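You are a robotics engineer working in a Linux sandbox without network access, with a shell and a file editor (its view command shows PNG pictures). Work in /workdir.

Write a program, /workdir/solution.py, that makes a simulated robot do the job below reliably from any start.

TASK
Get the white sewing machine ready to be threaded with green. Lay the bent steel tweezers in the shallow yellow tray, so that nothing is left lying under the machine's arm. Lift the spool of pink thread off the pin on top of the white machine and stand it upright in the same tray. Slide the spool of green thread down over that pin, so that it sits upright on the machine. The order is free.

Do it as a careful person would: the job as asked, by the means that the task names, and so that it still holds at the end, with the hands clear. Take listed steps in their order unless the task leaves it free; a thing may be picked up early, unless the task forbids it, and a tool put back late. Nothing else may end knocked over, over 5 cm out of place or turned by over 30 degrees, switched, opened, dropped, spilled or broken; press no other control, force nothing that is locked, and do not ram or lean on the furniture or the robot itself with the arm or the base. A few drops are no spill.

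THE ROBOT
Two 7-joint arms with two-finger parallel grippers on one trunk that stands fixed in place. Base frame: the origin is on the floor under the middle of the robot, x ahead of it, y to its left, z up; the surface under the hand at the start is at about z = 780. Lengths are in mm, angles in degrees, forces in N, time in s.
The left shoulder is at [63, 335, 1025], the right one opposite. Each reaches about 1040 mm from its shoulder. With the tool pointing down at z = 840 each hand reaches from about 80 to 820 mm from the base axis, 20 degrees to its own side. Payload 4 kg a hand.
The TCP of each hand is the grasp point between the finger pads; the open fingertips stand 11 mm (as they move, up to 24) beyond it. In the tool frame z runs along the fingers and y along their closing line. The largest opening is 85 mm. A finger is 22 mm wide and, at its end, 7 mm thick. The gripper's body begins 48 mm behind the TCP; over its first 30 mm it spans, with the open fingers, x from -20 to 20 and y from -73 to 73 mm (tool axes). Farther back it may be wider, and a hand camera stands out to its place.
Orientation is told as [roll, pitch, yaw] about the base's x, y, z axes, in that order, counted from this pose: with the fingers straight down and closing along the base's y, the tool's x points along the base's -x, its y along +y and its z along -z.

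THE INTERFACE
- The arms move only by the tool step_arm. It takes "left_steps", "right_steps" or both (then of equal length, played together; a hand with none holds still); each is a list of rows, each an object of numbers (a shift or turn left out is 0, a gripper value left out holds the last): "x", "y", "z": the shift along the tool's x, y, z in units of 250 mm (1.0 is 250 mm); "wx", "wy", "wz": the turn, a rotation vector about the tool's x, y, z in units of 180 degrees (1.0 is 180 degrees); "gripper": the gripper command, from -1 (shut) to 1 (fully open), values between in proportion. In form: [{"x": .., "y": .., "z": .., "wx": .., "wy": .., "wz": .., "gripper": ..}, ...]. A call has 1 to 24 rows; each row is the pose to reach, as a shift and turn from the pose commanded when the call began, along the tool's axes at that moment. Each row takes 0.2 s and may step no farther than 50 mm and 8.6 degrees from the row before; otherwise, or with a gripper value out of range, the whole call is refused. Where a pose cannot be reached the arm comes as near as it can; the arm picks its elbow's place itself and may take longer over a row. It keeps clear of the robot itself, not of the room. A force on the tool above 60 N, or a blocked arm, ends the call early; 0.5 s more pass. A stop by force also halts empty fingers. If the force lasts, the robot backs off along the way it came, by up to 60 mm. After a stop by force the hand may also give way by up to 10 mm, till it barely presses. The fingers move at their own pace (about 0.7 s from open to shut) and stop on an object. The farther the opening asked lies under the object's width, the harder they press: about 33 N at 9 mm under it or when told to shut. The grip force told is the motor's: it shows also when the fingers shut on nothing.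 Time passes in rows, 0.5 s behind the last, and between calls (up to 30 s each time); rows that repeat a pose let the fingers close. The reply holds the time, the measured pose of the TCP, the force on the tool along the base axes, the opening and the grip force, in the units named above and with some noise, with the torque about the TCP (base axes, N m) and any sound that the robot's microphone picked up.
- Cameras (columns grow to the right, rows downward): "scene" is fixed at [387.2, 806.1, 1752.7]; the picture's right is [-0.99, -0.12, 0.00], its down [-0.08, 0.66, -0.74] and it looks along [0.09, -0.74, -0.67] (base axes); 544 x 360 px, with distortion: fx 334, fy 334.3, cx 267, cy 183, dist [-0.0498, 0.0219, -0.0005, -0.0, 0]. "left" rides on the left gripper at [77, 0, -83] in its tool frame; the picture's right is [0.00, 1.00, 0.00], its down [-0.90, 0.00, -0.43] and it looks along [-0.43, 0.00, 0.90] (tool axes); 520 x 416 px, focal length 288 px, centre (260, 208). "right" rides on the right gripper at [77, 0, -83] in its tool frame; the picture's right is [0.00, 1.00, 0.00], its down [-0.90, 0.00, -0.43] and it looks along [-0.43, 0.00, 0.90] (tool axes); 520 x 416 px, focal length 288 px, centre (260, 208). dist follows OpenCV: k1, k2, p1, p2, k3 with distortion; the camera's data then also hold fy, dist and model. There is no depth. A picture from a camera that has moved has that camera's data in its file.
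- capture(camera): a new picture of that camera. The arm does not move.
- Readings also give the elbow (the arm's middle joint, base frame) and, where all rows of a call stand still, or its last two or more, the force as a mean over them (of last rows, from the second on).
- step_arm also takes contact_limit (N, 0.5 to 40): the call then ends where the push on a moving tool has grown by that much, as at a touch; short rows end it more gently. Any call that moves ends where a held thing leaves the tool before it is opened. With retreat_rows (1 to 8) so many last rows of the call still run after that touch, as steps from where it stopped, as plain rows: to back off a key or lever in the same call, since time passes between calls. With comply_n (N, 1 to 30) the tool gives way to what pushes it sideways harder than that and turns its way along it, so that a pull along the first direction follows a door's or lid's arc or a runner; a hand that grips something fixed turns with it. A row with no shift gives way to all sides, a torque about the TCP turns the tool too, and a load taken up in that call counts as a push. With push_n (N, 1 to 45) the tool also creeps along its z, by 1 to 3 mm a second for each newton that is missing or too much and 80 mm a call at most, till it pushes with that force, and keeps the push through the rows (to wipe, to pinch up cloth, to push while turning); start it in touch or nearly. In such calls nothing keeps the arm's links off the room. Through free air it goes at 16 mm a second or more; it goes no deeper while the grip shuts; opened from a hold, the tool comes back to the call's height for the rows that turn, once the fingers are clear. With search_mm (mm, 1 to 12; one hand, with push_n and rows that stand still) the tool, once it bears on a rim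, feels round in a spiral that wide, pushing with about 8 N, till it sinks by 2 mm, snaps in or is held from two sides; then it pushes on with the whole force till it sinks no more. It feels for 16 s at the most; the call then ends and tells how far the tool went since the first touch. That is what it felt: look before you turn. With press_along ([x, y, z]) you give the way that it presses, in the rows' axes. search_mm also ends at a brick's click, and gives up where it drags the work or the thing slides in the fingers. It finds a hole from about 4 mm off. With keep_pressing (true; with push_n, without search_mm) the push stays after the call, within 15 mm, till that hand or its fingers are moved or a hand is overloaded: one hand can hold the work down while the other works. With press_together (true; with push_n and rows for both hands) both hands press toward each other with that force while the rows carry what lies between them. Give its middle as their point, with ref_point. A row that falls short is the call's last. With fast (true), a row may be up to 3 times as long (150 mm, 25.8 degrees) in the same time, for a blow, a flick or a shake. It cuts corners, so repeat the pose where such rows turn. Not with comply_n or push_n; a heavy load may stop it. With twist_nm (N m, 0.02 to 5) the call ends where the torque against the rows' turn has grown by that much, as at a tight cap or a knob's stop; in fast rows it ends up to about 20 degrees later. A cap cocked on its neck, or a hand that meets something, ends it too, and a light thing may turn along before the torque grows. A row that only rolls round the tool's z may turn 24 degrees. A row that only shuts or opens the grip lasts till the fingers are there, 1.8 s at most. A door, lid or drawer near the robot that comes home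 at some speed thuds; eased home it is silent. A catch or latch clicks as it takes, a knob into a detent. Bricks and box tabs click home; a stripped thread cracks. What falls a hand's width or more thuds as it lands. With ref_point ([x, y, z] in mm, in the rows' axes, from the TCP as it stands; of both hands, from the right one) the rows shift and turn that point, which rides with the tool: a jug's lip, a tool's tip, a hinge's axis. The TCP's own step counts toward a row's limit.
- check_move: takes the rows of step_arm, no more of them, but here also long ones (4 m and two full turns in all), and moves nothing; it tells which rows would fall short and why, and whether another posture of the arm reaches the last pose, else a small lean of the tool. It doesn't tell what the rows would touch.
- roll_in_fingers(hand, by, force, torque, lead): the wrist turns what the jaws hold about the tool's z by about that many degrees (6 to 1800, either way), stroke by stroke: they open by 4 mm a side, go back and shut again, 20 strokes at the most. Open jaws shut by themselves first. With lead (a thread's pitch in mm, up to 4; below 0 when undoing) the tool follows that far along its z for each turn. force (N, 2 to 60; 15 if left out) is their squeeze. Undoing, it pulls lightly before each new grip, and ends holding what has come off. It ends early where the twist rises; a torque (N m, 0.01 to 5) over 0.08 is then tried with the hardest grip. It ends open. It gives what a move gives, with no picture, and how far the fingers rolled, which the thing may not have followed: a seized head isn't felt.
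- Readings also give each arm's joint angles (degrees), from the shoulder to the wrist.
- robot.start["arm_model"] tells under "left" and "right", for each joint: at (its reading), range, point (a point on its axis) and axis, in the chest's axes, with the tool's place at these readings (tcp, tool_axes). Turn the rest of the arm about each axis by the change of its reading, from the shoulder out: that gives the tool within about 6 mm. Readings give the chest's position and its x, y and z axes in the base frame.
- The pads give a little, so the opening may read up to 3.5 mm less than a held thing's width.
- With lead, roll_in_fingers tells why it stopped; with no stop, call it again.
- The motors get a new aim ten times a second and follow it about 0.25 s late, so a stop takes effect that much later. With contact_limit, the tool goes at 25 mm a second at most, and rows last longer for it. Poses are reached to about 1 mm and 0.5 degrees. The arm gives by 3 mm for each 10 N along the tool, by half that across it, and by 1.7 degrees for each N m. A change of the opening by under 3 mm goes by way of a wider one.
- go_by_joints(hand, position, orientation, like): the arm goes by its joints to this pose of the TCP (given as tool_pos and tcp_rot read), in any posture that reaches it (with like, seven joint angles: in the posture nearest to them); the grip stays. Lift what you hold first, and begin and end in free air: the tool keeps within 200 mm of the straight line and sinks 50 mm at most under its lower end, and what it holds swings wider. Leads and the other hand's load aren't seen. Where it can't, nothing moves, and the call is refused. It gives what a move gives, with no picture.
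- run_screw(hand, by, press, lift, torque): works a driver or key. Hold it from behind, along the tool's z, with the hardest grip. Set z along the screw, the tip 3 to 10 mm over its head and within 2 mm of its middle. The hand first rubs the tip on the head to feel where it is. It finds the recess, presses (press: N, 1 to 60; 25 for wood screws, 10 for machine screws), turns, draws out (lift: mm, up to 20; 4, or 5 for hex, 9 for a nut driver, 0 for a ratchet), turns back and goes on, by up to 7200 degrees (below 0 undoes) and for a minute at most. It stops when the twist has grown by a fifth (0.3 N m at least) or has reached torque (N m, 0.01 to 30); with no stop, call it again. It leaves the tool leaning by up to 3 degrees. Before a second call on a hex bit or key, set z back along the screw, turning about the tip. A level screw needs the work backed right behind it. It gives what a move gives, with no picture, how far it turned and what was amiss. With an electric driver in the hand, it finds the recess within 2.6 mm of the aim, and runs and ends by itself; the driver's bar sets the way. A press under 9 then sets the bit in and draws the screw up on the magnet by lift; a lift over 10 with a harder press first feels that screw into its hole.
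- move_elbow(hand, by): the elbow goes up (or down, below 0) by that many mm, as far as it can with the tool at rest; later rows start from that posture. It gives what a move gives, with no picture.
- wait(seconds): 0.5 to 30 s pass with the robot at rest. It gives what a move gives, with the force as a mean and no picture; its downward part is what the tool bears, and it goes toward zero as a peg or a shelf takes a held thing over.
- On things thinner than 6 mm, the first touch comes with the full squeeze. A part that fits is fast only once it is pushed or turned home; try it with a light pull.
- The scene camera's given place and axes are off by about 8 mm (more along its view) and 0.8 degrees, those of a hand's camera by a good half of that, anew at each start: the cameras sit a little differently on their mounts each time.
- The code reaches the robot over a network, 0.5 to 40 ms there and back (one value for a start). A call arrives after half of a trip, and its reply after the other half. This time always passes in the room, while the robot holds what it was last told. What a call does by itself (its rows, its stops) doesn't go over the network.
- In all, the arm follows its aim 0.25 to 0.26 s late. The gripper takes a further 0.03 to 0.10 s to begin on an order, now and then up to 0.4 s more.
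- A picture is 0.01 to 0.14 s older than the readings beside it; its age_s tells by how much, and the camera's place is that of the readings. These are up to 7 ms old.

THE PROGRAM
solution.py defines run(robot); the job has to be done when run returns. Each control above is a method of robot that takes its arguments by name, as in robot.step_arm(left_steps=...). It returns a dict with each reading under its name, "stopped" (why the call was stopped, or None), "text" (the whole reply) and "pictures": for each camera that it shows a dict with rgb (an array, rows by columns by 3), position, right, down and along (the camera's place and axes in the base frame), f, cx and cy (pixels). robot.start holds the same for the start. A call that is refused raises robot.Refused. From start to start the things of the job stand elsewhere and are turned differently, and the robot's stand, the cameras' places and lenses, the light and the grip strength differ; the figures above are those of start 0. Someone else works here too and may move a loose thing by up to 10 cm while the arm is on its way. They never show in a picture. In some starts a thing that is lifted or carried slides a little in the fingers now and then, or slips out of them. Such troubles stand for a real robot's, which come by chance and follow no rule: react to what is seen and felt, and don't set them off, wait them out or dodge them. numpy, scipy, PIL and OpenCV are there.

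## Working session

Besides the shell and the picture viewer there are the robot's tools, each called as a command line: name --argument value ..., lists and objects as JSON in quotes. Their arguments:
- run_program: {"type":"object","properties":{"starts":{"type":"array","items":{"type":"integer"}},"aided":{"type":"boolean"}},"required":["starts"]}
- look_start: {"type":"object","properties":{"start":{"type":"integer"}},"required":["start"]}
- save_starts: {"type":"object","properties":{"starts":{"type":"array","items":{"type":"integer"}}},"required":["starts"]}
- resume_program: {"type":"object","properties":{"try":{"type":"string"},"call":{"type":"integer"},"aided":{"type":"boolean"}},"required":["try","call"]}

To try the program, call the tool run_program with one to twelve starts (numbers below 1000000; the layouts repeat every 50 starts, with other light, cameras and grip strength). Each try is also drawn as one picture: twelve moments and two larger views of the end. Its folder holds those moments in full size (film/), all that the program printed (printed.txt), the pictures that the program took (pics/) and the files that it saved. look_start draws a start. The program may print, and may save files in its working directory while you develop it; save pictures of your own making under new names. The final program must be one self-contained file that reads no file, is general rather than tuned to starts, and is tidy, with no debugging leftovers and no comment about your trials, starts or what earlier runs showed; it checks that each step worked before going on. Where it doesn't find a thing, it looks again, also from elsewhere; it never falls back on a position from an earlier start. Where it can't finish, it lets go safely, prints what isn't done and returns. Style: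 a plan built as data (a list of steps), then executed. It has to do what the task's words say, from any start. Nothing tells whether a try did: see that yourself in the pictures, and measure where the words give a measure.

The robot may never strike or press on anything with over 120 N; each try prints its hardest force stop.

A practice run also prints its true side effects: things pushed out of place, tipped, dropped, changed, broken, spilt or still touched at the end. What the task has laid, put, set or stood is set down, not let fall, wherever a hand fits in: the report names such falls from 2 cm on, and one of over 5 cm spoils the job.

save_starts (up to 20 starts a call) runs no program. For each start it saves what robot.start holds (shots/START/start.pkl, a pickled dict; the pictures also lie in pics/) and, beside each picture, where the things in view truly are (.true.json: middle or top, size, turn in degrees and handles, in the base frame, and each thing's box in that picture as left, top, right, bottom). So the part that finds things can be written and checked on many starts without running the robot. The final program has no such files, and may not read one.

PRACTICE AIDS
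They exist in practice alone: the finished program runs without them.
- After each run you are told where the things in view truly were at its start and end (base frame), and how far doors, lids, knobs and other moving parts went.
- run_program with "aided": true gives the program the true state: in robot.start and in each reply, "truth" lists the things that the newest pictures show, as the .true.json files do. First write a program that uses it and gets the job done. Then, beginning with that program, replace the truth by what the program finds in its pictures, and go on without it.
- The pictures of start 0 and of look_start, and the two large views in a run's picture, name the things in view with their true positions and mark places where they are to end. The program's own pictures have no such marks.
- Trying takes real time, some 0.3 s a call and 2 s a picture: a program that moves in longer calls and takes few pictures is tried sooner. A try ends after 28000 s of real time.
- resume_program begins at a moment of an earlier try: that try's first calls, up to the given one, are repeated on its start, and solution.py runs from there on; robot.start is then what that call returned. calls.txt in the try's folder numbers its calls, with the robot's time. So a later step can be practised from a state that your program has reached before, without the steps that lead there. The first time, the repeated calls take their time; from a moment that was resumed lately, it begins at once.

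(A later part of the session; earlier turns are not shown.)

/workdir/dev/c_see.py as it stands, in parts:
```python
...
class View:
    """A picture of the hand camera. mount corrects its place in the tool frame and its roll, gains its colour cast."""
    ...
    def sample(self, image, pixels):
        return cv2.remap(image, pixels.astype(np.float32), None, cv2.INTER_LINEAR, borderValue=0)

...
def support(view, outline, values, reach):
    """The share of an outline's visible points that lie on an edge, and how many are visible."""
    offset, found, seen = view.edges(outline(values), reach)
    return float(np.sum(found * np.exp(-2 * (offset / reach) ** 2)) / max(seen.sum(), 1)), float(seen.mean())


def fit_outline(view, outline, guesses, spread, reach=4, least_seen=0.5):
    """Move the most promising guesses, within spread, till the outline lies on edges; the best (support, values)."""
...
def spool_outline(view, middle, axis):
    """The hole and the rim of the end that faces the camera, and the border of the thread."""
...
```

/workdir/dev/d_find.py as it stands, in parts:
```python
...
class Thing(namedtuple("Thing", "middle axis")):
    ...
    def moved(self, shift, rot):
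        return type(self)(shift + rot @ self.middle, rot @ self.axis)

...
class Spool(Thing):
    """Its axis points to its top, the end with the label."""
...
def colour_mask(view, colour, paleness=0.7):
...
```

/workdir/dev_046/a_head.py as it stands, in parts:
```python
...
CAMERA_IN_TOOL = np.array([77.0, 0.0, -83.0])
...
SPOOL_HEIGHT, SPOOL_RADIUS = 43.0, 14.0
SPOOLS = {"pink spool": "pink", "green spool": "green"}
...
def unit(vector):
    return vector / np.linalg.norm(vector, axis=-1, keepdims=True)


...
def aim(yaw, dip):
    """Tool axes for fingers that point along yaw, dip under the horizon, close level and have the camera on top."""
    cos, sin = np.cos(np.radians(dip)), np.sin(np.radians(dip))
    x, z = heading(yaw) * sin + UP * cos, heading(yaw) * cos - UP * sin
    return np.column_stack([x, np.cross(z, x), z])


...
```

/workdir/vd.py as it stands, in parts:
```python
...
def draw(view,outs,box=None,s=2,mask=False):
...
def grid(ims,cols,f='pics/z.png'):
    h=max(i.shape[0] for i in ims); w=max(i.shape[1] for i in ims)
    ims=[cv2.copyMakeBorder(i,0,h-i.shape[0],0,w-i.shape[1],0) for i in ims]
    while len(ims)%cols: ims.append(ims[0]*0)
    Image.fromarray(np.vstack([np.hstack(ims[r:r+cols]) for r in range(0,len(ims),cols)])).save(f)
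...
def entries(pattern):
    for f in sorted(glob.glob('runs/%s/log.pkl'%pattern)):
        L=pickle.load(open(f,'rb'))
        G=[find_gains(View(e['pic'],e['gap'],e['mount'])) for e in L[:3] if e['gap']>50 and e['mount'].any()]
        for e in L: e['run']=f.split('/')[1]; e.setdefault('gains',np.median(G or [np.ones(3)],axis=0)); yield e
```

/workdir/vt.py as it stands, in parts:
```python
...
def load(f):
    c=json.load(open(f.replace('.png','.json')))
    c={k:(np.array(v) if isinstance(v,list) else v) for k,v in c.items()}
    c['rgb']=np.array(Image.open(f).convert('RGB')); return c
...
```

View /workdir/pics/z.png

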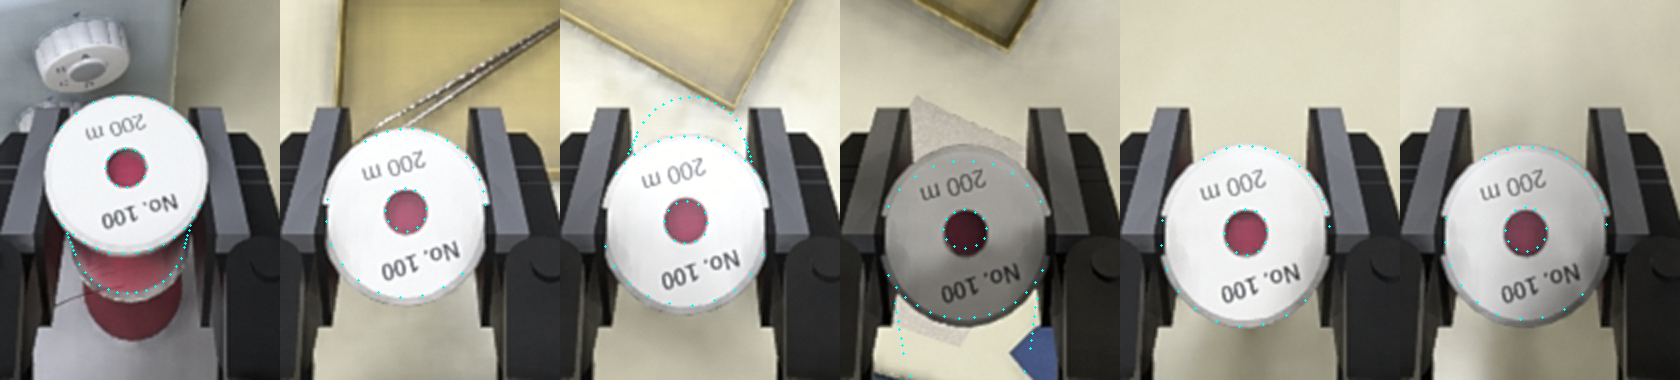

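```bash
cd /workdir; cat > tv24.py <<'P'
"""held spools on all logs: both hypotheses with their statistics"""
from vd import *
import sys
runs=sorted({r.split('/')[1] for p in sys.argv[2:] for r in glob.glob('runs/%s/log.pkl'%p)})[int(sys.argv[1])::2]
R=[]
for run in runs:
  for e in entries(run):
    if e['held'] not in SPOOLS or not 24<e['gap']<28.5: continue
    view=v=View(e['pic'],e['gap'],e['mount'],e['gains'])
    T=[o for o in e['truth'] if o['name']=='thread spool' and np.linalg.norm(np.array(o['centre'])-v.tool_pos)<40]
    if not T: continue
    o=T[0]
    def spool(values):
        end, axis = values[:3], unit(values[3:] if len(values) > 3 else CAMERA_IN_TOOL - values)
        return Spool(end - axis * SPOOL_HEIGHT / 2, axis)
    outline=lambda values: spool_outline(view, *spool(values).moved(view.tool_pos, view.tool_rot))
    def thread(values):
        whole = outline(values); return whole._replace(shown=whole.shown & whole.tinted)
    ends = [(x, 0, z) for x in range(-14, 21, 2) for z in range(-14, 23, 4)]
    s0, end = fit_outline(view, outline, ends, [6, 1, 6], reach=5)
    if s0<.4: R.append(dict(run=run,tag=e['tag'],s0=s0,tilt=o['tilt'])); continue
    guesses = [np.r_[end, aim(0, dip)[2]] for dip in range(-10, 80, 4)]
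    _, sl = fit_outline(view, outline, guesses, [6, 1, 6, 0.2, 0.01, 0.2], reach=6, least_seen=1)
    share, seen = support(view, thread, sl, 2)
    t=thread(sl); m=colour_mask(v,SPOOLS[e['held']]).astype(np.float32)
    P=(t.pixels+2*t.normals)[t.shown][None]
    col=float(v.sample(m,P).mean()) if P.size else 0
    def err(val):
        h=spool(val).moved(v.tool_pos,v.tool_rot); return np.linalg.norm(h.middle-o['centre']),np.degrees(np.arccos(h.axis[2]))-o['tilt']
    oo=outline(sl)
    R.append(dict(run=run,tag=e['tag'],s0=s0,share=share,seen=seen,col=col,es=err(sl),ee=err(end),tilt=o['tilt'],crop=draw(v,[oo.pixels[oo.shown]],(200,200,120,190),1)))
pickle.dump(R,open('tv24_%s.pkl'%sys.argv[1],'wb'))
P
export OMP_NUM_THREADS=1 OPENBLAS_NUM_THREADS=1; time (python3 tv24.py 0 '02[2-7]*' '03*' '04[5-7]*' & python3 tv24.py 1 '02[2-7]*' '03*' '04[5-7]*'; wait); cat > tv25.py <<'P'
from vd import *
R=pickle.load(open('tv24_0.pkl','rb'))+pickle.load(open('tv24_1.pkl','rb')); print(len(R),[(r['run'],r['tag'],round(r['s0'],2),r['tilt']) for r in R if 'col' not in r])
R=[r for r in R if 'col' in r]; ims=[]
bad=lambda e:e[0]+abs(e[1])/2
for r in sorted(R,key=lambda r:r['col']):
    old=r['share']>.12 and r['seen']>.25
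    if r['col']<.45 or not old or bad(r['es'])>5:
        print(len(ims),r['run'],r['tag'],'col %.2f share %.2f seen %.2f'%(r['col'],r['share'],r['seen']),'slant %.1f %+.0f end %.1f %+.0f'%(*r['es'],*r['ee']),'S' if old else 'E')
        im=r['crop'].copy(); cv2.putText(im,str(len(ims)),(2,12),0,.45,(255,0,0),1); ims.append(im)
grid(ims,12)
P
python3 tv25.py
```

```text
383 [('022_start8', '29', 0.36, 180)]
0 022_start13 29 col 0.00 share 0.59 seen 0.44 slant 1.6 +1 end 10.2 +26 S
1 022_start13 39 col 0.00 share 0.85 seen 0.44 slant 2.0 +2 end 10.9 +27 S
2 022_start8 16 col 0.00 share 0.71 seen 0.19 slant 0.6 -0 end 4.4 +9 E
3 022_start8 30 col 0.00 share 0.68 seen 0.44 slant 28.7 -175 end 32.8 -160 S
4 023_start13 12 col 0.00 share 0.54 seen 0.44 slant 1.3 -1 end 9.3 +24 S
5 023_start13 16 col 0.00 share 0.33 seen 0.38 slant 1.0 -1 end 7.3 +20 S
6 023_start13 17 col 0.00 share 0.83 seen 0.34 slant 1.6 -1 end 6.8 +20 S
7 023_start13 18 col 0.00 share 0.73 seen 0.38 slant 2.0 -2 end 7.0 +20 S
8 023_start8 12 col 0.00 share 0.49 seen 0.44 slant 1.3 -1 end 10.3 +12 S
9 023_start8 18 col 0.00 share 0.76 seen 0.41 slant 0.9 -2 end 6.4 +16 S
10 023_start8 19 col 0.00 share 0.75 seen 0.38 slant 0.4 -1 end 6.8 +16 S
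11 024_start0 19 col 0.00 share 0.51 seen 0.44 slant 0.5 +3 end 8.8 +21 S
12 024_start0 20 col 0.00 share 0.88 seen 0.44 slant 0.5 +1 end 8.7 +22 S
13 024_start2 12 col 0.00 share 0.54 seen 0.41 slant 0.7 -1 end 7.0 +12 S
14 024_start2 17 col 0.00 share 0.68 seen 0.41 slant 1.3 +1 end 7.1 +21 S
15 024_start2 18 col 0.00 share 0.59 seen 0.41 slant 1.2 +1 end 7.4 +21 S
16 024_start2 19 col 0.00 share 0.58 seen 0.41 slant 1.4 -0 end 7.4 +21 S
17 024_start2 20 col 0.00 share 0.57 seen 0.41 slant 1.3 -1 end 7.7 +21 S
18 024_start2 22 col 0.00 share 0.70 seen 0.41 slant 1.0 +0 end 8.1 +21 S
19 024_start2 23 col 0.00 share 0.81 seen 0.41 slant 0.9 -0 end 7.7 +20 S
20 024_start6 13 col 0.00 share 0.58 seen 0.34 slant 0.6 -0 end 5.1 +15 S
21 024_start6 18 col 0.00 share 0.66 seen 0.44 slant 1.3 -0 end 7.7 +21 S
22 024_start6 19 col 0.00 share 0.62 seen 0.44 slant 1.3 +1 end 7.6 +22 S
23 027_start10 13 col 0.00 share 0.82 seen 0.19 slant 0.6 -1 end 5.0 +13 E
24 027_start10 18 col 0.00 share 0.64 seen 0.44 slant 1.2 +3 end 8.2 +21 S
25 027_start10 19 col 0.00 share 0.70 seen 0.41 slant 0.5 -0 end 7.9 +20 S
26 027_start14 18 col 0.00 share 0.71 seen 0.41 slant 1.8 +1 end 7.7 +20 S
27 027_start14 19 col 0.00 share 0.76 seen 0.41 slant 1.5 +1 end 6.8 +20 S
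28 027_start14 20 col 0.00 share 0.82 seen 0.41 slant 1.8 -0 end 7.0 +20 S
29 027_start16 10 col 0.00 share 0.49 seen 0.38 slant 2.1 +1 end 6.4 +22 S
30 027_start16 11 col 0.00 share 0.60 seen 0.34 slant 1.9 +nan end 6.9 +21 S
31 027_start16 12 col 0.00 share 0.92 seen 0.03 slant 3.1 -2 end 2.5 +12 E
32 027_start16 18 col 0.00 share 0.66 seen 0.38 slant 2.1 +0 end 6.3 +21 S
33 027_start16 19 col 0.00 share 0.67 seen 0.34 slant 2.0 -0 end 6.6 +21 S
34 027_start16 20 col 0.00 share 0.63 seen 0.38 slant 2.5 +0 end 6.3 +22 S
35 027_start18 12 col 0.00 share 0.48 seen 0.38 slant 0.4 +1 end 8.1 +20 S
36 027_start18 16 col 0.00 share 0.39 seen 0.41 slant 1.1 +2 end 8.7 +22 S
37 027_start18 17 col 0.00 share 0.81 seen 0.38 slant 0.4 +1 end 8.1 +21 S
38 027_start21 12 col 0.00 share 0.56 seen 0.38 slant 1.2 +0 end 6.7 +13 S
39 027_start21 16 col 0.00 share 0.65 seen 0.34 slant 1.9 -2 end 5.6 +17 S
40 027_start21 17 col 0.00 share 0.78 seen 0.31 slant 1.7 -1 end 5.3 +16 S
41 027_start21 18 col 0.00 share 0.79 seen 0.28 slant 1.4 +0 end 5.6 +16 S
42 031_start12 12 col 0.00 share 0.62 seen 0.41 slant 0.7 +0 end 7.0 +20 S
43 031_start12 13 col 0.00 share 0.57 seen 0.41 slant 1.2 +0 end 6.7 +20 S
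44 031_start12 19 col 0.00 share 0.59 seen 0.44 slant 2.2 +2 end 7.0 +21 S
45 031_start12 20 col 0.00 share 0.68 seen 0.44 slant 1.2 +1 end 7.2 +21 S
46 031_start12 21 col 0.00 share 0.72 seen 0.44 slant 0.6 +1 end 7.9 +21 S
47 031_start19 18 col 0.00 share 0.65 seen 0.44 slant 1.5 +3 end 8.0 +21 S
48 031_start19 20 col 0.00 share 0.83 seen 0.44 slant 0.9 -0 end 7.7 +21 S
49 031_start25 12 col 0.00 share 0.57 seen 0.38 slant 0.2 +0 end 8.7 +14 S
50 031_start25 18 col 0.00 share 0.59 seen 0.41 slant 1.0 +2 end 7.9 +21 S
51 031_start25 19 col 0.00 share 0.83 seen 0.38 slant 0.6 -0 end 7.6 +21 S
52 031_start25 20 col 0.00 share 0.68 seen 0.41 slant 0.6 +1 end 9.1 +22 S
53 031_start28 24 col 0.00 share 0.61 seen 0.44 slant 1.9 +3 end 8.1 +21 S
54 031_start28 25 col 0.00 share 0.67 seen 0.44 slant 0.9 +1 end 8.4 +22 S
55 031_start28 26 col 0.00 share 0.57 seen 0.44 slant 1.4 -0 end 8.8 +21 S
56 031_start28 27 col 0.00 share 0.58 seen 0.44 slant 0.9 -2 end 8.7 +21 S
57 031_start28 28 col 0.00 share 0.54 seen 0.44 slant 0.9 +nan end 9.0 +21 S
58 031_start28 37 col 0.00 share 0.75 seen 0.44 slant 0.6 +3 end 8.9 +21 S
59 031_start28 38 col 0.00 share 0.66 seen 0.44 slant 1.4 +1 end 8.9 +21 S
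60 036_start106 11 col 0.00 share 0.72 seen 0.31 slant 0.8 +0 end 8.3 +22 S
61 036_start106 12 col 0.00 share 0.57 seen 0.31 slant 1.5 -0 end 7.7 -4 S
62 036_start106 16 col 0.00 share 0.86 seen 0.38 slant 2.0 +2 end 7.9 +22 S
63 036_start106 17 col 0.00 share 0.67 seen 0.34 slant 1.7 +1 end 8.1 +22 S
64 036_start106 18 col 0.00 share 0.90 seen 0.34 slant 1.0 +1 end 7.7 +22 S
65 036_start113 19 col 0.00 share 0.55 seen 0.44 slant 1.9 +0 end 12.3 +27 S
66 036_start113 24 col 0.00 share 0.67 seen 0.44 slant 0.5 +2 end 11.6 +26 S
67 036_start121 11 col 0.00 share 0.58 seen 0.31 slant 1.5 +1 end 8.3 +21 S
68 036_start121 12 col 0.00 share 0.59 seen 0.31 slant 1.1 -1 end 7.1 +11 S
69 036_start121 16 col 0.00 share 0.77 seen 0.38 slant 1.3 +1 end 7.7 +21 S
70 036_start121 17 col 0.00 share 0.72 seen 0.34 slant 0.6 -0 end 7.5 +21 S
71 036_start121 18 col 0.00 share 0.88 seen 0.34 slant 1.2 -1 end 7.8 +20 S
72 036_start29 15 col 0.00 share 0.55 seen 0.44 slant 0.3 +0 end 8.1 +14 S
73 036_start29 19 col 0.00 share 0.76 seen 0.44 slant 1.2 +3 end 8.1 +22 S
74 036_start29 20 col 0.00 share 0.60 seen 0.44 slant 1.1 -2 end 8.2 +22 S
75 036_start29 21 col 0.00 share 0.74 seen 0.44 slant 1.3 -2 end 7.7 +22 S
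76 036_start62 12 col 0.00 share 0.61 seen 0.34 slant 0.3 -1 end 7.3 +19 S
77 036_start62 17 col 0.00 share 0.57 seen 0.38 slant 1.3 -1 end 6.2 +19 S
78 036_start62 18 col 0.00 share 0.74 seen 0.38 slant 1.6 -0 end 6.2 +19 S
79 036_start77 12 col 0.00 share 0.57 seen 0.41 slant 1.6 -0 end 8.0 +11 S
80 036_start77 19 col 0.00 share 0.81 seen 0.41 slant 1.2 -0 end 8.8 +21 S
81 046_start10 27 col 0.00 share 0.64 seen 0.44 slant 1.1 +0 end 9.2 +25 S
82 046_start3 23 col 0.00 share 0.65 seen 0.44 slant 1.6 +2 end 8.0 +21 S
83 046_start3 24 col 0.00 share 0.54 seen 0.41 slant 0.9 -1 end 9.0 +21 S
84 046_start3 25 col 0.00 share 0.94 seen 0.41 slant 1.2 -0 end 8.3 +22 S
85 047_start200 11 col 0.00 share 0.58 seen 0.41 slant 0.7 +nan end 8.7 +22 S
86 047_start200 12 col 0.00 share 0.58 seen 0.34 slant 0.9 +0 end 7.7 +18 S
87 047_start200 13 col 0.00 share 0.54 seen 0.34 slant 0.7 +nan end 7.3 +18 S
88 047_start200 14 col 0.00 share 0.62 seen 0.34 slant 1.4 -0 end 7.1 +10 S
89 047_start200 15 col 0.00 share 0.58 seen 0.34 slant 0.4 -0 end 6.9 +17 S
90 047_start200 16 col 0.00 share 0.62 seen 0.34 slant 0.7 +nan end 6.7 +18 S
91 047_start200 21 col 0.00 share 0.62 seen 0.41 slant 0.6 +0 end 8.5 +13 S
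92 047_start200 25 col 0.00 share 0.73 seen 0.41 slant 0.8 +2 end 8.1 +20 S
93 047_start200 26 col 0.00 share 0.70 seen 0.41 slant 0.5 -2 end 8.5 +20 S
94 047_start200 27 col 0.00 share 0.96 seen 0.41 slant 1.4 -1 end 7.6 +20 S
95 047_start202 12 col 0.00 share 0.56 seen 0.41 slant 1.5 +0 end 6.8 +13 S
96 047_start202 17 col 0.00 share 0.67 seen 0.44 slant 2.2 +1 end 7.1 +22 S
97 047_start202 18 col 0.00 share 0.74 seen 0.44 slant 1.5 -0 end 7.5 +22 S
98 047_start207 12 col 0.00 share 0.58 seen 0.44 slant 1.3 -0 end 6.8 +14 S
99 047_start207 16 col 0.00 share 0.68 seen 0.44 slant 2.9 +3 end 7.4 +22 S
100 047_start207 17 col 0.00 share 0.50 seen 0.44 slant 0.9 -1 end 8.1 +22 S
101 047_start207 18 col 0.00 share 0.79 seen 0.44 slant 1.1 -1 end 7.6 +22 S
102 047_start214 16 col 0.00 share 0.71 seen 0.41 slant 2.7 -2 end 5.7 +17 S
103 047_start214 17 col 0.00 share 0.69 seen 0.38 slant 1.3 -0 end 6.7 +18 S
104 047_start214 18 col 0.00 share 0.83 seen 0.41 slant 2.1 -0 end 6.3 +18 S
105 047_start218 12 col 0.00 share 0.57 seen 0.44 slant 0.8 +0 end 7.5 +14 S
106 047_start218 16 col 0.00 share 0.78 seen 0.44 slant 1.7 +3 end 7.7 +21 S
107 047_start218 17 col 0.00 share 0.61 seen 0.44 slant 0.9 -1 end 8.4 +21 S
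108 047_start218 18 col 0.00 share 0.76 seen 0.44 slant 1.0 -1 end 8.2 +21 S
109 047_start223 12 col 0.00 share 0.56 seen 0.41 slant 0.8 +1 end 8.4 +20 S
110 047_start223 16 col 0.00 share 0.79 seen 0.44 slant 1.2 +3 end 7.8 +22 S
111 047_start223 17 col 0.00 share 0.53 seen 0.44 slant 0.5 -1 end 8.2 +22 S
112 047_start223 18 col 0.00 share 0.79 seen 0.44 slant 0.5 -2 end 8.9 +21 S
113 022_start4 16 col 0.00 share 0.60 seen 0.44 slant 1.3 +1 end 8.0 +20 S
114 022_start4 17 col 0.00 share 0.60 seen 0.41 slant 0.5 +1 end 8.1 +20 S
115 022_start9 22 col 0.00 share 0.64 seen 0.38 slant 1.0 -0 end 6.0 +15 S
116 022_start9 26 col 0.00 share 0.57 seen 0.38 slant 1.6 -1 end 5.4 +15 S
117 022_start9 27 col 0.00 share 0.79 seen 0.34 slant 1.3 -1 end 4.7 +14 S
118 022_start9 28 col 0.00 share 0.87 seen 0.34 slant 2.0 -0 end 4.5 +15 S
119 023_start26 13 col 0.00 share 0.44 seen 0.41 slant 1.1 +0 end 6.8 +22 S
120 023_start26 14 col 0.00 share 0.62 seen 0.41 slant 0.8 +1 end 7.0 +22 S
121 023_start26 15 col 0.00 share 0.57 seen 0.41 slant 0.8 -0 end 8.1 +14 S
122 023_start26 19 col 0.00 share 0.71 seen 0.44 slant 2.1 +3 end 7.1 +21 S
123 023_start26 20 col 0.00 share 0.66 seen 0.44 slant 0.8 -1 end 7.6 +22 S
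124 023_start26 21 col 0.00 share 0.78 seen 0.44 slant 1.4 -1 end 7.4 +22 S
125 023_start9 12 col 0.00 share 0.56 seen 0.41 slant 0.6 +0 end 7.4 +13 S
126 024_start1 12 col 0.00 share 0.51 seen 0.41 slant 0.1 +nan end 8.1 +21 S
127 024_start1 16 col 0.00 share 0.52 seen 0.44 slant 1.6 +3 end 8.1 +21 S
128 024_start1 17 col 0.00 share 0.63 seen 0.44 slant 0.5 +2 end 8.2 +21 S
129 024_start5 17 col 0.00 share 0.56 seen 0.38 slant 0.9 -0 end 5.7 +17 S
130 024_start5 21 col 0.00 share 0.61 seen 0.44 slant 1.8 +3 end 7.7 +21 S
131 024_start5 22 col 0.00 share 0.63 seen 0.44 slant 1.3 +1 end 7.4 +21 S
132 024_start5 23 col 0.00 share 0.75 seen 0.44 slant 0.5 +0 end 7.8 +20 S
133 024_start7 15 col 0.00 share 0.70 seen 0.16 slant 1.3 -0 end 3.2 +9 E
134 024_start7 16 col 0.00 share 0.63 seen 0.16 slant 0.8 +0 end 3.0 -9 E
135 024_start7 22 col 0.00 share 0.78 seen 0.41 slant 1.2 -0 end 6.4 +19 S
136 024_start7 24 col 0.00 share 0.70 seen 0.41 slant 0.9 +0 end 6.7 +17 S
137 024_start7 25 col 0.00 share 0.76 seen 0.41 slant 1.0 +0 end 6.5 +17 S
138 024_start7 26 col 0.00 share 0.74 seen 0.41 slant 1.1 +1 end 7.1 +18 S
139 027_start11 12 col 0.00 share 0.54 seen 0.41 slant 0.7 +nan end 8.0 +21 S
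140 027_start11 18 col 0.00 share 0.74 seen 0.41 slant 0.8 +2 end 7.8 +20 S
141 027_start11 19 col 0.00 share 0.67 seen 0.38 slant 1.2 +1 end 8.2 +20 S
142 027_start11 20 col 0.00 share 0.79 seen 0.38 slant 0.7 -0 end 7.7 +19 S
143 027_start15 16 col 0.00 share 0.55 seen 0.41 slant 0.6 +nan end 7.8 +20 S
144 027_start15 20 col 0.00 share 0.80 seen 0.44 slant 1.0 +2 end 8.6 +21 S
145 027_start15 21 col 0.00 share 0.75 seen 0.41 slant 0.6 +0 end 8.2 +21 S
146 027_start17 17 col 0.00 share 0.69 seen 0.34 slant 1.8 +3 end 11.2 +13 S
147 027_start17 18 col 0.00 share 0.79 seen 0.28 slant 1.0 -0 end 9.9 +12 S
148 027_start20 16 col 0.00 share 0.68 seen 0.44 slant 0.9 +2 end 8.5 +21 S
149 027_start20 17 col 0.00 share 0.54 seen 0.44 slant 1.0 +1 end 8.5 +21 S
150 027_start20 18 col 0.00 share 0.67 seen 0.44 slant 0.8 +1 end 8.7 +21 S
151 027_start22 13 col 0.00 share 0.00 seen 0.38 slant 8.4 +21 end 4.6 +1 E
152 027_start22 14 col 0.00 share 0.38 seen 0.16 slant 6.7 +11 end 5.3 -2 E
153 027_start22 15 col 0.00 share 0.00 seen 0.41 slant 7.8 -2 end 4.8 +3 E
154 027_start22 16 col 0.00 share 0.38 seen 0.06 slant 4.9 +8 end 4.2 -3 E
155 027_start22 17 col 0.00 share 0.00 seen 0.00 slant 5.0 +3 end 5.2 +3 E
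156 027_start22 18 col 0.00 share 0.00 seen 0.34 slant 5.1 +14 end 5.2 -3 E
157 027_start22 21 col 0.00 share 0.56 seen 0.41 slant 1.4 -0 end 8.6 +13 S
158 027_start22 27 col 0.00 share 0.87 seen 0.41 slant 0.9 +0 end 7.3 +19 S
159 027_start22 28 col 0.00 share 0.60 seen 0.41 slant 0.9 -1 end 8.1 +19 S
160 027_start22 29 col 0.00 share 0.88 seen 0.41 slant 0.6 -0 end 7.9 +18 S
161 031_start13 12 col 0.00 share 0.55 seen 0.41 slant 1.1 -1 end 8.5 +23 S
162 031_start13 13 col 0.00 share 0.54 seen 0.41 slant 0.8 +nan end 9.0 +23 S
163 031_start13 17 col 0.00 share 0.50 seen 0.44 slant 1.6 +1 end 9.5 +27 S
164 031_start13 18 col 0.00 share 0.72 seen 0.44 slant 1.2 +2 end 11.4 +27 S
165 031_start22 18 col 0.00 share 0.61 seen 0.38 slant 0.6 +0 end 6.9 +11 S
166 031_start22 31 col 0.00 share 0.87 seen 0.44 slant 0.6 -1 end 9.1 +23 S
167 031_start24 16 col 0.00 share 0.81 seen 0.44 slant 1.5 +3 end 8.2 +21 S
168 031_start24 17 col 0.00 share 0.81 seen 0.44 slant 1.4 +1 end 7.0 +19 S
169 031_start26 10 col 0.00 share 0.40 seen 0.41 slant 1.1 +1 end 6.9 +22 S
170 031_start26 11 col 0.00 share 0.66 seen 0.41 slant 1.2 +1 end 6.9 +22 S
171 031_start26 12 col 0.00 share 0.59 seen 0.44 slant 0.8 +nan end 8.2 +22 S
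172 031_start26 16 col 0.00 share 0.71 seen 0.44 slant 2.3 +3 end 6.7 +20 S
173 031_start26 17 col 0.00 share 0.57 seen 0.41 slant 1.4 -2 end 6.6 +20 S
174 031_start26 18 col 0.00 share 0.75 seen 0.41 slant 1.7 -1 end 6.5 +19 S
175 036_start111 17 col 0.00 share 0.57 seen 0.44 slant 0.9 +0 end 10.0 +22 S
176 036_start111 18 col 0.00 share 0.69 seen 0.44 slant 0.3 +0 end 10.2 +22 S
177 036_start116 12 col 0.00 share 0.50 seen 0.44 slant 1.0 +nan end 8.3 +21 S
178 036_start116 16 col 0.00 share 0.44 seen 0.44 slant 2.4 +3 end 7.3 +22 S
179 036_start116 17 col 0.00 share 0.54 seen 0.44 slant 1.3 +2 end 7.6 +22 S
180 036_start116 22 col 0.00 share 0.62 seen 0.44 slant 1.0 -1 end 7.8 +23 S
181 036_start116 23 col 0.00 share 0.62 seen 0.44 slant 1.7 -1 end 7.2 +23 S
182 036_start155 18 col 0.00 share 0.77 seen 0.44 slant 0.9 +2 end 8.4 +21 S
183 036_start155 19 col 0.00 share 0.86 seen 0.44 slant 0.9 +1 end 8.8 +20 S
184 036_start54 12 col 0.00 share 0.51 seen 0.38 slant 0.7 +1 end 7.9 +20 S
185 036_start54 16 col 0.00 share 0.70 seen 0.41 slant 1.0 +2 end 8.3 +20 S
186 036_start54 17 col 0.00 share 0.65 seen 0.38 slant 1.0 -1 end 7.1 +21 S
187 036_start54 18 col 0.00 share 0.80 seen 0.38 slant 1.4 -1 end 6.9 +20 S
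188 045_start114 9 col 0.00 share 0.56 seen 0.41 slant 1.2 +0 end 11.4 +25 S
189 045_start114 10 col 0.00 share 0.47 seen 0.44 slant 1.0 +nan end 10.5 +25 S
190 046_start65 18 col 0.00 share 0.49 seen 0.44 slant 0.6 +0 end 10.4 +26 S
191 046_start65 19 col 0.00 share 0.52 seen 0.44 slant 1.2 +nan end 9.7 +26 S
192 046_start65 26 col 0.00 share 0.49 seen 0.44 slant 1.6 +1 end 7.8 +23 S
193 046_start65 27 col 0.00 share 0.54 seen 0.44 slant 1.9 -0 end 7.3 +23 S
194 047_start201 12 col 0.00 share 0.00 seen 0.00 slant 0.9 +2 end 4.6 +13 E
195 047_start201 13 col 0.00 share 0.00 seen 0.00 slant 1.3 -3 end 4.7 -12 E
196 047_start206 14 col 0.00 share 0.41 seen 0.38 slant 0.3 +0 end 7.5 +21 S
197 047_start206 15 col 0.00 share 0.54 seen 0.38 slant 0.7 +0 end 8.0 +13 S
198 047_start206 16 col 0.00 share 0.51 seen 0.38 slant 0.6 -0 end 8.3 -5 S
199 047_start206 17 col 0.00 share 0.52 seen 0.38 slant 0.7 +0 end 8.4 +13 S
200 047_start206 21 col 0.00 share 0.54 seen 0.41 slant 1.7 +2 end 7.8 +21 S
201 047_start206 22 col 0.00 share 0.61 seen 0.38 slant 1.2 -1 end 7.4 +21 S
202 047_start206 23 col 0.00 share 0.87 seen 0.38 slant 1.2 -1 end 7.3 +20 S
203 047_start208 12 col 0.00 share 0.58 seen 0.44 slant 1.1 +0 end 7.2 +14 S
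204 047_start208 13 col 0.00 share 0.59 seen 0.44 slant 1.1 +1 end 7.7 +15 S
205 047_start208 17 col 0.00 share 0.71 seen 0.44 slant 1.6 +3 end 8.0 +22 S
206 047_start208 18 col 0.00 share 0.53 seen 0.44 slant 1.5 -2 end 7.9 +21 S
207 047_start208 19 col 0.00 share 0.86 seen 0.44 slant 1.8 -2 end 7.7 +21 S
208 047_start216 12 col 0.00 share 0.55 seen 0.41 slant 1.0 -0 end 7.7 +13 S
209 047_start216 16 col 0.00 share 0.71 seen 0.44 slant 1.3 +2 end 7.9 +21 S
210 047_start216 17 col 0.00 share 0.69 seen 0.41 slant 0.8 -1 end 7.6 +21 S
211 047_start216 18 col 0.00 share 0.77 seen 0.41 slant 1.6 -0 end 7.9 +21 S
212 047_start222 13 col 0.00 share 0.06 seen 0.25 slant 7.2 +19 end 4.8 +8 E
213 047_start222 14 col 0.00 share 0.12 seen 0.41 slant 7.7 +14 end 4.1 -3 S
214 047_start222 15 col 0.00 share 0.15 seen 0.44 slant 13.6 +38 end 6.1 +4 S
215 047_start222 16 col 0.00 share 0.11 seen 0.38 slant 5.4 +12 end 1.0 -4 E
216 047_start222 17 col 0.00 share 0.04 seen 0.38 slant 5.4 +12 end 4.7 -4 E
217 047_start222 21 col 0.00 share 0.61 seen 0.38 slant 0.8 -0 end 7.2 +12 S
218 047_start222 25 col 0.00 share 0.78 seen 0.38 slant 1.7 -0 end 6.8 +20 S
219 047_start222 26 col 0.00 share 0.65 seen 0.38 slant 1.0 -1 end 7.3 +20 S
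220 047_start222 27 col 0.00 share 0.83 seen 0.38 slant 0.8 -0 end 7.2 +21 S
221 047_start224 16 col 0.00 share 0.62 seen 0.44 slant 1.9 +3 end 10.0 +22 S
222 047_start224 17 col 0.00 share 0.56 seen 0.44 slant 1.2 -1 end 10.4 +23 S
223 047_start224 18 col 0.00 share 0.85 seen 0.44 slant 0.7 -1 end 9.8 +22 S
224 047_start214 12 col 0.00 share 0.55 seen 0.41 slant 0.7 +0 end 7.8 +21 S
225 027_start14 14 col 0.00 share 0.53 seen 0.41 slant 1.3 +nan end 8.6 +21 S
226 036_start155 12 col 0.00 share 0.60 seen 0.44 slant 0.7 +0 end 9.1 +21 S
227 047_start223 11 col 0.00 share 0.68 seen 0.41 slant 0.7 +nan end 8.3 +21 S
228 036_start116 20 col 0.00 share 0.54 seen 0.44 slant 1.5 -0 end 7.6 +22 S
229 047_start216 11 col 0.00 share 0.63 seen 0.41 slant 0.5 +1 end 8.1 +22 S
230 036_start116 18 col 0.00 share 0.49 seen 0.44 slant 0.9 +1 end 8.2 +23 S
231 022_start13 38 col 0.00 share 0.56 seen 0.44 slant 1.4 +1 end 9.9 +27 S
232 036_start116 19 col 0.00 share 0.52 seen 0.44 slant 1.5 -0 end 7.7 +23 S
233 031_start19 19 col 0.00 share 0.70 seen 0.44 slant 1.5 +1 end 7.1 +22 S
234 047_start206 13 col 0.00 share 0.31 seen 0.38 slant 0.6 +0 end 8.1 +21 S
235 036_start54 11 col 0.00 share 0.66 seen 0.34 slant 0.8 +1 end 7.6 +20 S
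236 046_start3 17 col 0.00 share 0.49 seen 0.44 slant 1.0 +1 end 10.0 +26 S
237 036_start62 16 col 0.00 share 0.64 seen 0.38 slant 1.1 +1 end 7.5 +21 S
238 024_start2 16 col 0.01 share 0.64 seen 0.41 slant 1.1 +nan end 8.2 +21 S
239 047_start224 12 col 0.01 share 0.49 seen 0.41 slant 0.7 +nan end 9.0 +22 S
240 027_start17 16 col 0.01 share 0.61 seen 0.28 slant 4.3 -0 end 10.7 +13 S
241 031_start23 12 col 0.01 share 0.57 seen 0.44 slant 0.7 -0 end 9.6 +15 S
242 022_start4 12 col 0.01 share 0.52 seen 0.44 slant 1.0 +0 end 9.3 +22 S
243 031_start19 12 col 0.01 share 0.49 seen 0.44 slant 0.9 +nan end 8.9 +22 S
244 047_start200 10 col 0.01 share 0.38 seen 0.41 slant 0.5 +1 end 8.4 +21 S
245 027_start18 11 col 0.01 share 0.64 seen 0.38 slant 0.9 +1 end 8.6 +21 S
246 031_start23 18 col 0.01 share 0.80 seen 0.44 slant 0.7 -1 end 7.9 +21 S
247 027_start17 12 col 0.01 share 0.48 seen 0.41 slant 1.1 +0 end 8.6 +22 S
248 036_start121 10 col 0.02 share 0.54 seen 0.31 slant 0.8 +1 end 7.8 +21 S
249 031_start24 12 col 0.02 share 0.57 seen 0.44 slant 0.8 +1 end 8.2 +21 S
250 024_start6 17 col 0.02 share 0.75 seen 0.44 slant 1.8 +3 end 8.4 +22 S
251 036_start116 11 col 0.02 share 0.60 seen 0.44 slant 1.2 +nan end 7.5 +20 S
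252 036_start111 12 col 0.02 share 0.54 seen 0.44 slant 1.0 +nan end 9.2 +21 S
253 047_start222 20 col 0.02 share 0.55 seen 0.38 slant 0.9 -0 end 8.3 +13 S
254 027_start11 11 col 0.02 share 0.60 seen 0.41 slant 0.9 +1 end 8.4 +21 S
255 047_start202 16 col 0.02 share 0.64 seen 0.41 slant 1.5 +1 end 6.8 +22 S
256 031_start22 30 col 0.02 share 0.75 seen 0.44 slant 0.3 -1 end 9.1 +23 S
257 036_start106 10 col 0.03 share 0.64 seen 0.31 slant 0.5 +0 end 7.4 +22 S
258 036_start111 11 col 0.03 share 0.69 seen 0.44 slant 0.9 +1 end 8.7 +20 S
259 031_start23 16 col 0.03 share 0.68 seen 0.44 slant 2.2 +3 end 8.1 +22 S
260 031_start13 11 col 0.03 share 0.70 seen 0.44 slant 1.0 +1 end 10.6 +26 S
261 047_start223 10 col 0.03 share 0.35 seen 0.41 slant 0.8 +0 end 7.9 +21 S
262 031_start23 17 col 0.03 share 0.64 seen 0.44 slant 1.3 +0 end 8.1 +21 S
263 027_start21 11 col 0.03 share 0.58 seen 0.38 slant 1.1 +1 end 7.0 +22 S
264 031_start25 11 col 0.03 share 0.64 seen 0.38 slant 0.4 +nan end 8.8 +22 S
265 022_start8 17 col 0.03 share 0.70 seen 0.19 slant 0.3 +0 end 3.6 +nan E
266 027_start11 10 col 0.04 share 0.64 seen 0.38 slant 0.6 +1 end 7.9 +21 S
267 022_start13 28 col 0.04 share 0.62 seen 0.44 slant 0.8 +1 end 10.4 +26 S
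268 027_start10 14 col 0.04 share 0.80 seen 0.19 slant 0.5 +nan end 5.4 +13 E
269 047_start216 10 col 0.04 share 0.47 seen 0.41 slant 0.8 +1 end 7.4 +22 S
270 046_start65 25 col 0.04 share 0.58 seen 0.44 slant 0.7 +nan end 8.0 +23 S
271 023_start13 11 col 0.04 share 0.61 seen 0.44 slant 0.8 +0 end 11.6 +26 S
272 036_start77 18 col 0.04 share 0.50 seen 0.41 slant 0.9 +1 end 8.1 +22 S
273 031_start22 17 col 0.05 share 0.61 seen 0.41 slant 1.5 +0 end 8.4 +20 S
274 047_start201 25 col 0.05 share 0.68 seen 0.44 slant 1.4 -2 end 13.9 +32 S
275 024_start7 23 col 0.05 share 0.60 seen 0.41 slant 0.8 -0 end 6.2 -18 S
276 031_start12 11 col 0.05 share 0.70 seen 0.41 slant 0.8 +0 end 7.1 +21 S
277 023_start13 10 col 0.05 share 0.46 seen 0.44 slant 0.8 +1 end 10.9 +26 S
278 024_start0 15 col 0.06 share 0.52 seen 0.44 slant 1.0 +nan end 9.5 +23 S
279 024_start2 21 col 0.06 share 0.60 seen 0.41 slant 0.6 -1 end 7.6 +19 S
280 027_start20 12 col 0.06 share 0.62 seen 0.44 slant 1.1 +0 end 9.0 +21 S
281 031_start25 10 col 0.06 share 0.59 seen 0.38 slant 0.3 +0 end 8.3 +22 S
282 031_start13 10 col 0.06 share 0.49 seen 0.44 slant 0.9 +1 end 10.5 +26 S
283 036_start116 21 col 0.07 share 0.44 seen 0.44 slant 1.3 -0 end 7.6 +23 S
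284 027_start21 10 col 0.07 share 0.55 seen 0.38 slant 0.8 +1 end 7.7 +22 S
285 047_start201 24 col 0.07 share 0.61 seen 0.44 slant 1.4 +4 end 13.5 +23 S
286 024_start2 11 col 0.07 share 0.61 seen 0.41 slant 0.7 +1 end 8.1 +21 S
287 022_start13 27 col 0.07 share 0.43 seen 0.44 slant 0.8 +0 end 9.9 +26 S
288 046_start10 26 col 0.07 share 0.55 seen 0.44 slant 1.0 +0 end 9.9 +25 S
289 022_start9 21 col 0.08 share 0.50 seen 0.41 slant 1.1 +0 end 7.3 +21 S
290 046_start65 11 col 0.09 share 0.65 seen 0.44 slant 0.6 +1 end 7.7 +22 S
291 027_start15 15 col 0.10 share 0.70 seen 0.41 slant 1.1 +1 end 8.4 +21 S
292 047_start201 27 col 0.10 share 0.80 seen 0.44 slant 0.5 -2 end 12.9 +31 S
293 046_start3 11 col 0.10 share 0.64 seen 0.41 slant 1.3 +1 end 8.9 +21 S
294 036_start116 10 col 0.10 share 0.47 seen 0.44 slant 0.7 -0 end 7.6 +20 S
295 036_start113 23 col 0.10 share 0.62 seen 0.44 slant 0.6 +nan end 10.5 +27 S
296 036_start77 11 col 0.11 share 0.56 seen 0.41 slant 0.7 +1 end 8.1 +21 S
297 031_start22 16 col 0.11 share 0.57 seen 0.41 slant 1.6 +0 end 8.5 +20 S
298 024_start1 11 col 0.12 share 0.59 seen 0.41 slant 1.0 +0 end 7.7 +21 S
299 036_start29 14 col 0.12 share 0.69 seen 0.44 slant 0.6 +nan end 8.3 +22 S
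300 047_start201 11 col 0.12 share 0.67 seen 0.38 slant 1.0 +nan end 8.0 +21 S
301 027_start14 13 col 0.12 share 0.64 seen 0.41 slant 1.7 +nan end 7.9 +22 S
302 031_start28 15 col 0.12 share 0.63 seen 0.44 slant 1.0 +1 end 8.6 +21 S
303 047_start224 11 col 0.12 share 0.67 seen 0.41 slant 1.0 +1 end 9.6 +22 S
304 047_start201 26 col 0.12 share 0.60 seen 0.44 slant 1.3 -0 end 13.1 +31 S
305 047_start222 12 col 0.13 share 0.72 seen 0.41 slant 0.8 +nan end 8.4 +21 S
306 047_start202 11 col 0.14 share 0.57 seen 0.41 slant 1.5 +nan end 6.6 +21 S
307 027_start17 11 col 0.14 share 0.69 seen 0.44 slant 1.1 +nan end 7.7 +23 S
308 036_start155 11 col 0.14 share 0.71 seen 0.44 slant 0.9 +0 end 8.9 +22 S
309 036_start111 16 col 0.14 share 0.62 seen 0.44 slant 1.3 +1 end 9.7 +22 S
310 031_start12 10 col 0.14 share 0.57 seen 0.41 slant 0.6 +1 end 7.4 +21 S
311 022_start8 15 col 0.14 share 0.64 seen 0.44 slant 0.8 +0 end 8.3 +20 S
312 036_start29 13 col 0.14 share 0.45 seen 0.44 slant 1.4 +1 end 8.6 +22 S
313 022_start9 20 col 0.14 share 0.64 seen 0.41 slant 0.4 +0 end 7.3 +21 S
314 036_start113 18 col 0.15 share 0.62 seen 0.44 slant 1.1 +nan end 11.2 +28 S
315 031_start24 11 col 0.15 share 0.67 seen 0.44 slant 1.4 +1 end 7.7 +22 S
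316 036_start155 10 col 0.15 share 0.63 seen 0.44 slant 1.2 +0 end 8.7 +21 S
317 046_start10 17 col 0.15 share 0.50 seen 0.44 slant 1.2 -1 end 12.5 +31 S
318 027_start14 12 col 0.15 share 0.60 seen 0.41 slant 0.7 +0 end 8.1 +22 S
319 024_start2 10 col 0.15 share 0.62 seen 0.41 slant 0.6 +1 end 7.4 +21 S
320 036_start77 10 col 0.16 share 0.51 seen 0.41 slant 1.0 +1 end 8.2 +21 S
321 022_start9 19 col 0.16 share 0.52 seen 0.41 slant 1.1 +0 end 6.8 +21 S
322 027_start15 14 col 0.16 share 0.56 seen 0.41 slant 0.9 +1 end 8.2 +21 S
323 027_start10 12 col 0.16 share 0.58 seen 0.41 slant 0.9 +nan end 8.9 +22 S
324 036_start54 10 col 0.17 share 0.63 seen 0.34 slant 0.6 +1 end 8.0 +20 S
325 027_start18 10 col 0.17 share 0.63 seen 0.38 slant 0.8 +1 end 8.3 +21 S
326 047_start218 11 col 0.17 share 0.69 seen 0.44 slant 1.1 +0 end 8.3 +22 S
327 046_start17 11 col 0.17 share 0.69 seen 0.41 slant 0.9 +0 end 8.1 +22 S
328 036_start62 11 col 0.17 share 0.64 seen 0.41 slant 0.3 +nan end 8.6 +23 S
329 047_start222 11 col 0.17 share 0.64 seen 0.41 slant 1.2 +nan end 9.0 +21 S
330 046_start65 10 col 0.17 share 0.44 seen 0.41 slant 0.4 +nan end 7.6 +22 S
331 022_start8 31 col 0.17 share 0.75 seen 0.44 slant 0.6 -179 end 17.3 -151 S
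332 046_start10 16 col 0.18 share 0.52 seen 0.44 slant 1.0 +1 end 12.3 +31 S
333 024_start0 14 col 0.18 share 0.58 seen 0.44 slant 1.1 +nan end 8.7 +22 S
334 047_start214 10 col 0.18 share 0.56 seen 0.44 slant 0.2 +1 end 7.7 +22 S
335 031_start28 14 col 0.18 share 0.55 seen 0.44 slant 0.9 +1 end 8.0 +22 S
336 046_start3 10 col 0.18 share 0.68 seen 0.41 slant 1.2 +1 end 8.8 +21 S
337 046_start10 11 col 0.18 share 0.73 seen 0.38 slant 1.1 -0 end 7.3 +20 S
338 023_start8 11 col 0.18 share 0.67 seen 0.44 slant 0.4 +0 end 9.2 +22 S
339 047_start214 11 col 0.18 share 0.68 seen 0.44 slant 1.2 +0 end 7.4 +22 S
340 024_start5 16 col 0.18 share 0.69 seen 0.44 slant 0.9 +0 end 8.2 +22 S
341 047_start201 10 col 0.18 share 0.65 seen 0.38 slant 0.9 +nan end 8.0 +21 S
342 047_start208 11 col 0.18 share 0.63 seen 0.41 slant 1.1 +nan end 7.8 +22 S
343 031_start28 20 col 0.19 share 0.59 seen 0.44 slant 1.7 +1 end 11.5 +30 S
344 036_start113 17 col 0.19 share 0.52 seen 0.44 slant 1.5 +1 end 11.4 +28 S
345 027_start20 11 col 0.19 share 0.73 seen 0.44 slant 1.0 +nan end 8.8 +21 S
346 024_start7 14 col 0.20 share 0.67 seen 0.41 slant 0.8 +0 end 8.7 +20 S
347 023_start9 11 col 0.20 share 0.65 seen 0.41 slant 1.4 +1 end 6.6 +22 S
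348 046_start17 10 col 0.21 share 0.55 seen 0.41 slant 1.2 +0 end 7.9 +22 S
349 046_start10 25 col 0.21 share 0.61 seen 0.44 slant 1.1 -0 end 9.6 +25 S
350 022_start4 11 col 0.21 share 0.70 seen 0.44 slant 1.3 +nan end 8.4 +22 S
351 027_start22 11 col 0.22 share 0.62 seen 0.41 slant 1.1 +1 end 8.5 +21 S
352 024_start1 10 col 0.22 share 0.59 seen 0.41 slant 0.7 +nan end 7.9 +21 S
353 027_start20 10 col 0.22 share 0.65 seen 0.41 slant 1.3 +0 end 9.0 +21 S
354 047_start224 10 col 0.22 share 0.50 seen 0.41 slant 1.1 +nan end 9.4 +22 S
355 047_start202 10 col 0.22 share 0.52 seen 0.41 slant 0.6 +1 end 7.3 +21 S
356 047_start208 10 col 0.23 share 0.51 seen 0.41 slant 1.0 +nan end 8.5 +22 S
357 022_start8 14 col 0.23 share 0.46 seen 0.44 slant 1.1 +1 end 8.4 +20 S
358 023_start9 10 col 0.23 share 0.63 seen 0.41 slant 1.0 +1 end 7.1 +22 S
359 031_start19 10 col 0.25 share 0.59 seen 0.44 slant 1.1 +nan end 7.6 +22 S
360 027_start17 10 col 0.26 share 0.58 seen 0.44 slant 1.2 +0 end 8.0 +23 S
361 023_start8 10 col 0.26 share 0.47 seen 0.44 slant 1.1 +1 end 9.1 +22 S
362 031_start19 11 col 0.26 share 0.68 seen 0.44 slant 0.7 +0 end 7.9 +22 S
363 047_start207 11 col 0.26 share 0.70 seen 0.41 slant 0.5 +nan end 7.7 +22 S
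364 024_start5 15 col 0.26 share 0.57 seen 0.44 slant 1.3 +1 end 7.9 +22 S
365 036_start111 10 col 0.26 share 0.51 seen 0.44 slant 1.4 +1 end 9.0 +20 S
366 031_start24 10 col 0.26 share 0.52 seen 0.44 slant 0.9 +1 end 8.2 +22 S
367 031_start23 11 col 0.28 share 0.71 seen 0.44 slant 1.3 +1 end 8.7 +23 S
368 036_start62 10 col 0.28 share 0.64 seen 0.41 slant 0.3 +1 end 8.2 +23 S
369 031_start23 10 col 0.28 share 0.58 seen 0.44 slant 1.2 +0 end 8.4 +23 S
370 047_start218 10 col 0.28 share 0.53 seen 0.44 slant 0.7 +nan end 8.5 +22 S
371 047_start207 10 col 0.28 share 0.54 seen 0.41 slant 0.8 +1 end 7.8 +22 S
372 027_start22 12 col 0.28 share 0.68 seen 0.41 slant 1.3 +1 end 8.8 +21 S
373 024_start0 13 col 0.30 share 0.49 seen 0.44 slant 1.2 +1 end 9.1 +22 S
374 024_start6 12 col 0.30 share 0.56 seen 0.44 slant 0.8 +0 end 8.7 +22 S
375 022_start4 10 col 0.30 share 0.58 seen 0.44 slant 1.3 +nan end 8.8 +22 S
376 031_start22 29 col 0.33 share 0.74 seen 0.44 slant 1.4 +0 end 10.2 +24 S
377 024_start7 13 col 0.34 share 0.55 seen 0.44 slant 0.9 +0 end 7.6 +22 S
378 046_start10 10 col 0.35 share 0.61 seen 0.41 slant 0.8 +0 end 8.3 +22 S
379 027_start10 11 col 0.37 share 0.64 seen 0.41 slant 0.8 +0 end 8.3 +22 S
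380 024_start6 11 col 0.39 share 0.61 seen 0.44 slant 0.8 +1 end 8.9 +22 S
381 022_start13 35 col 0.39 share 0.29 seen 0.44 slant 1.6 +1 end 12.9 +25 S/workdir/tv24.py:29: RuntimeWarning: invalid value encountered in arccos
  h=spool(val).moved(v.tool_pos,v.tool_rot); return np.linalg.norm(h.middle-o['centre']),np.degrees(np.arccos(h.axis[2]))-o['tilt']
/workdir/tv24.py:29: RuntimeWarning: invalid value encountered in arccos
  h=spool(val).moved(v.tool_pos,v.tool_rot); return np.linalg.norm(h.middle-o['centre']),np.degrees(np.arccos(h.axis[2]))-o['tilt']

real	2m45.419s
user	5m14.893s
sys	0m2.397s
```

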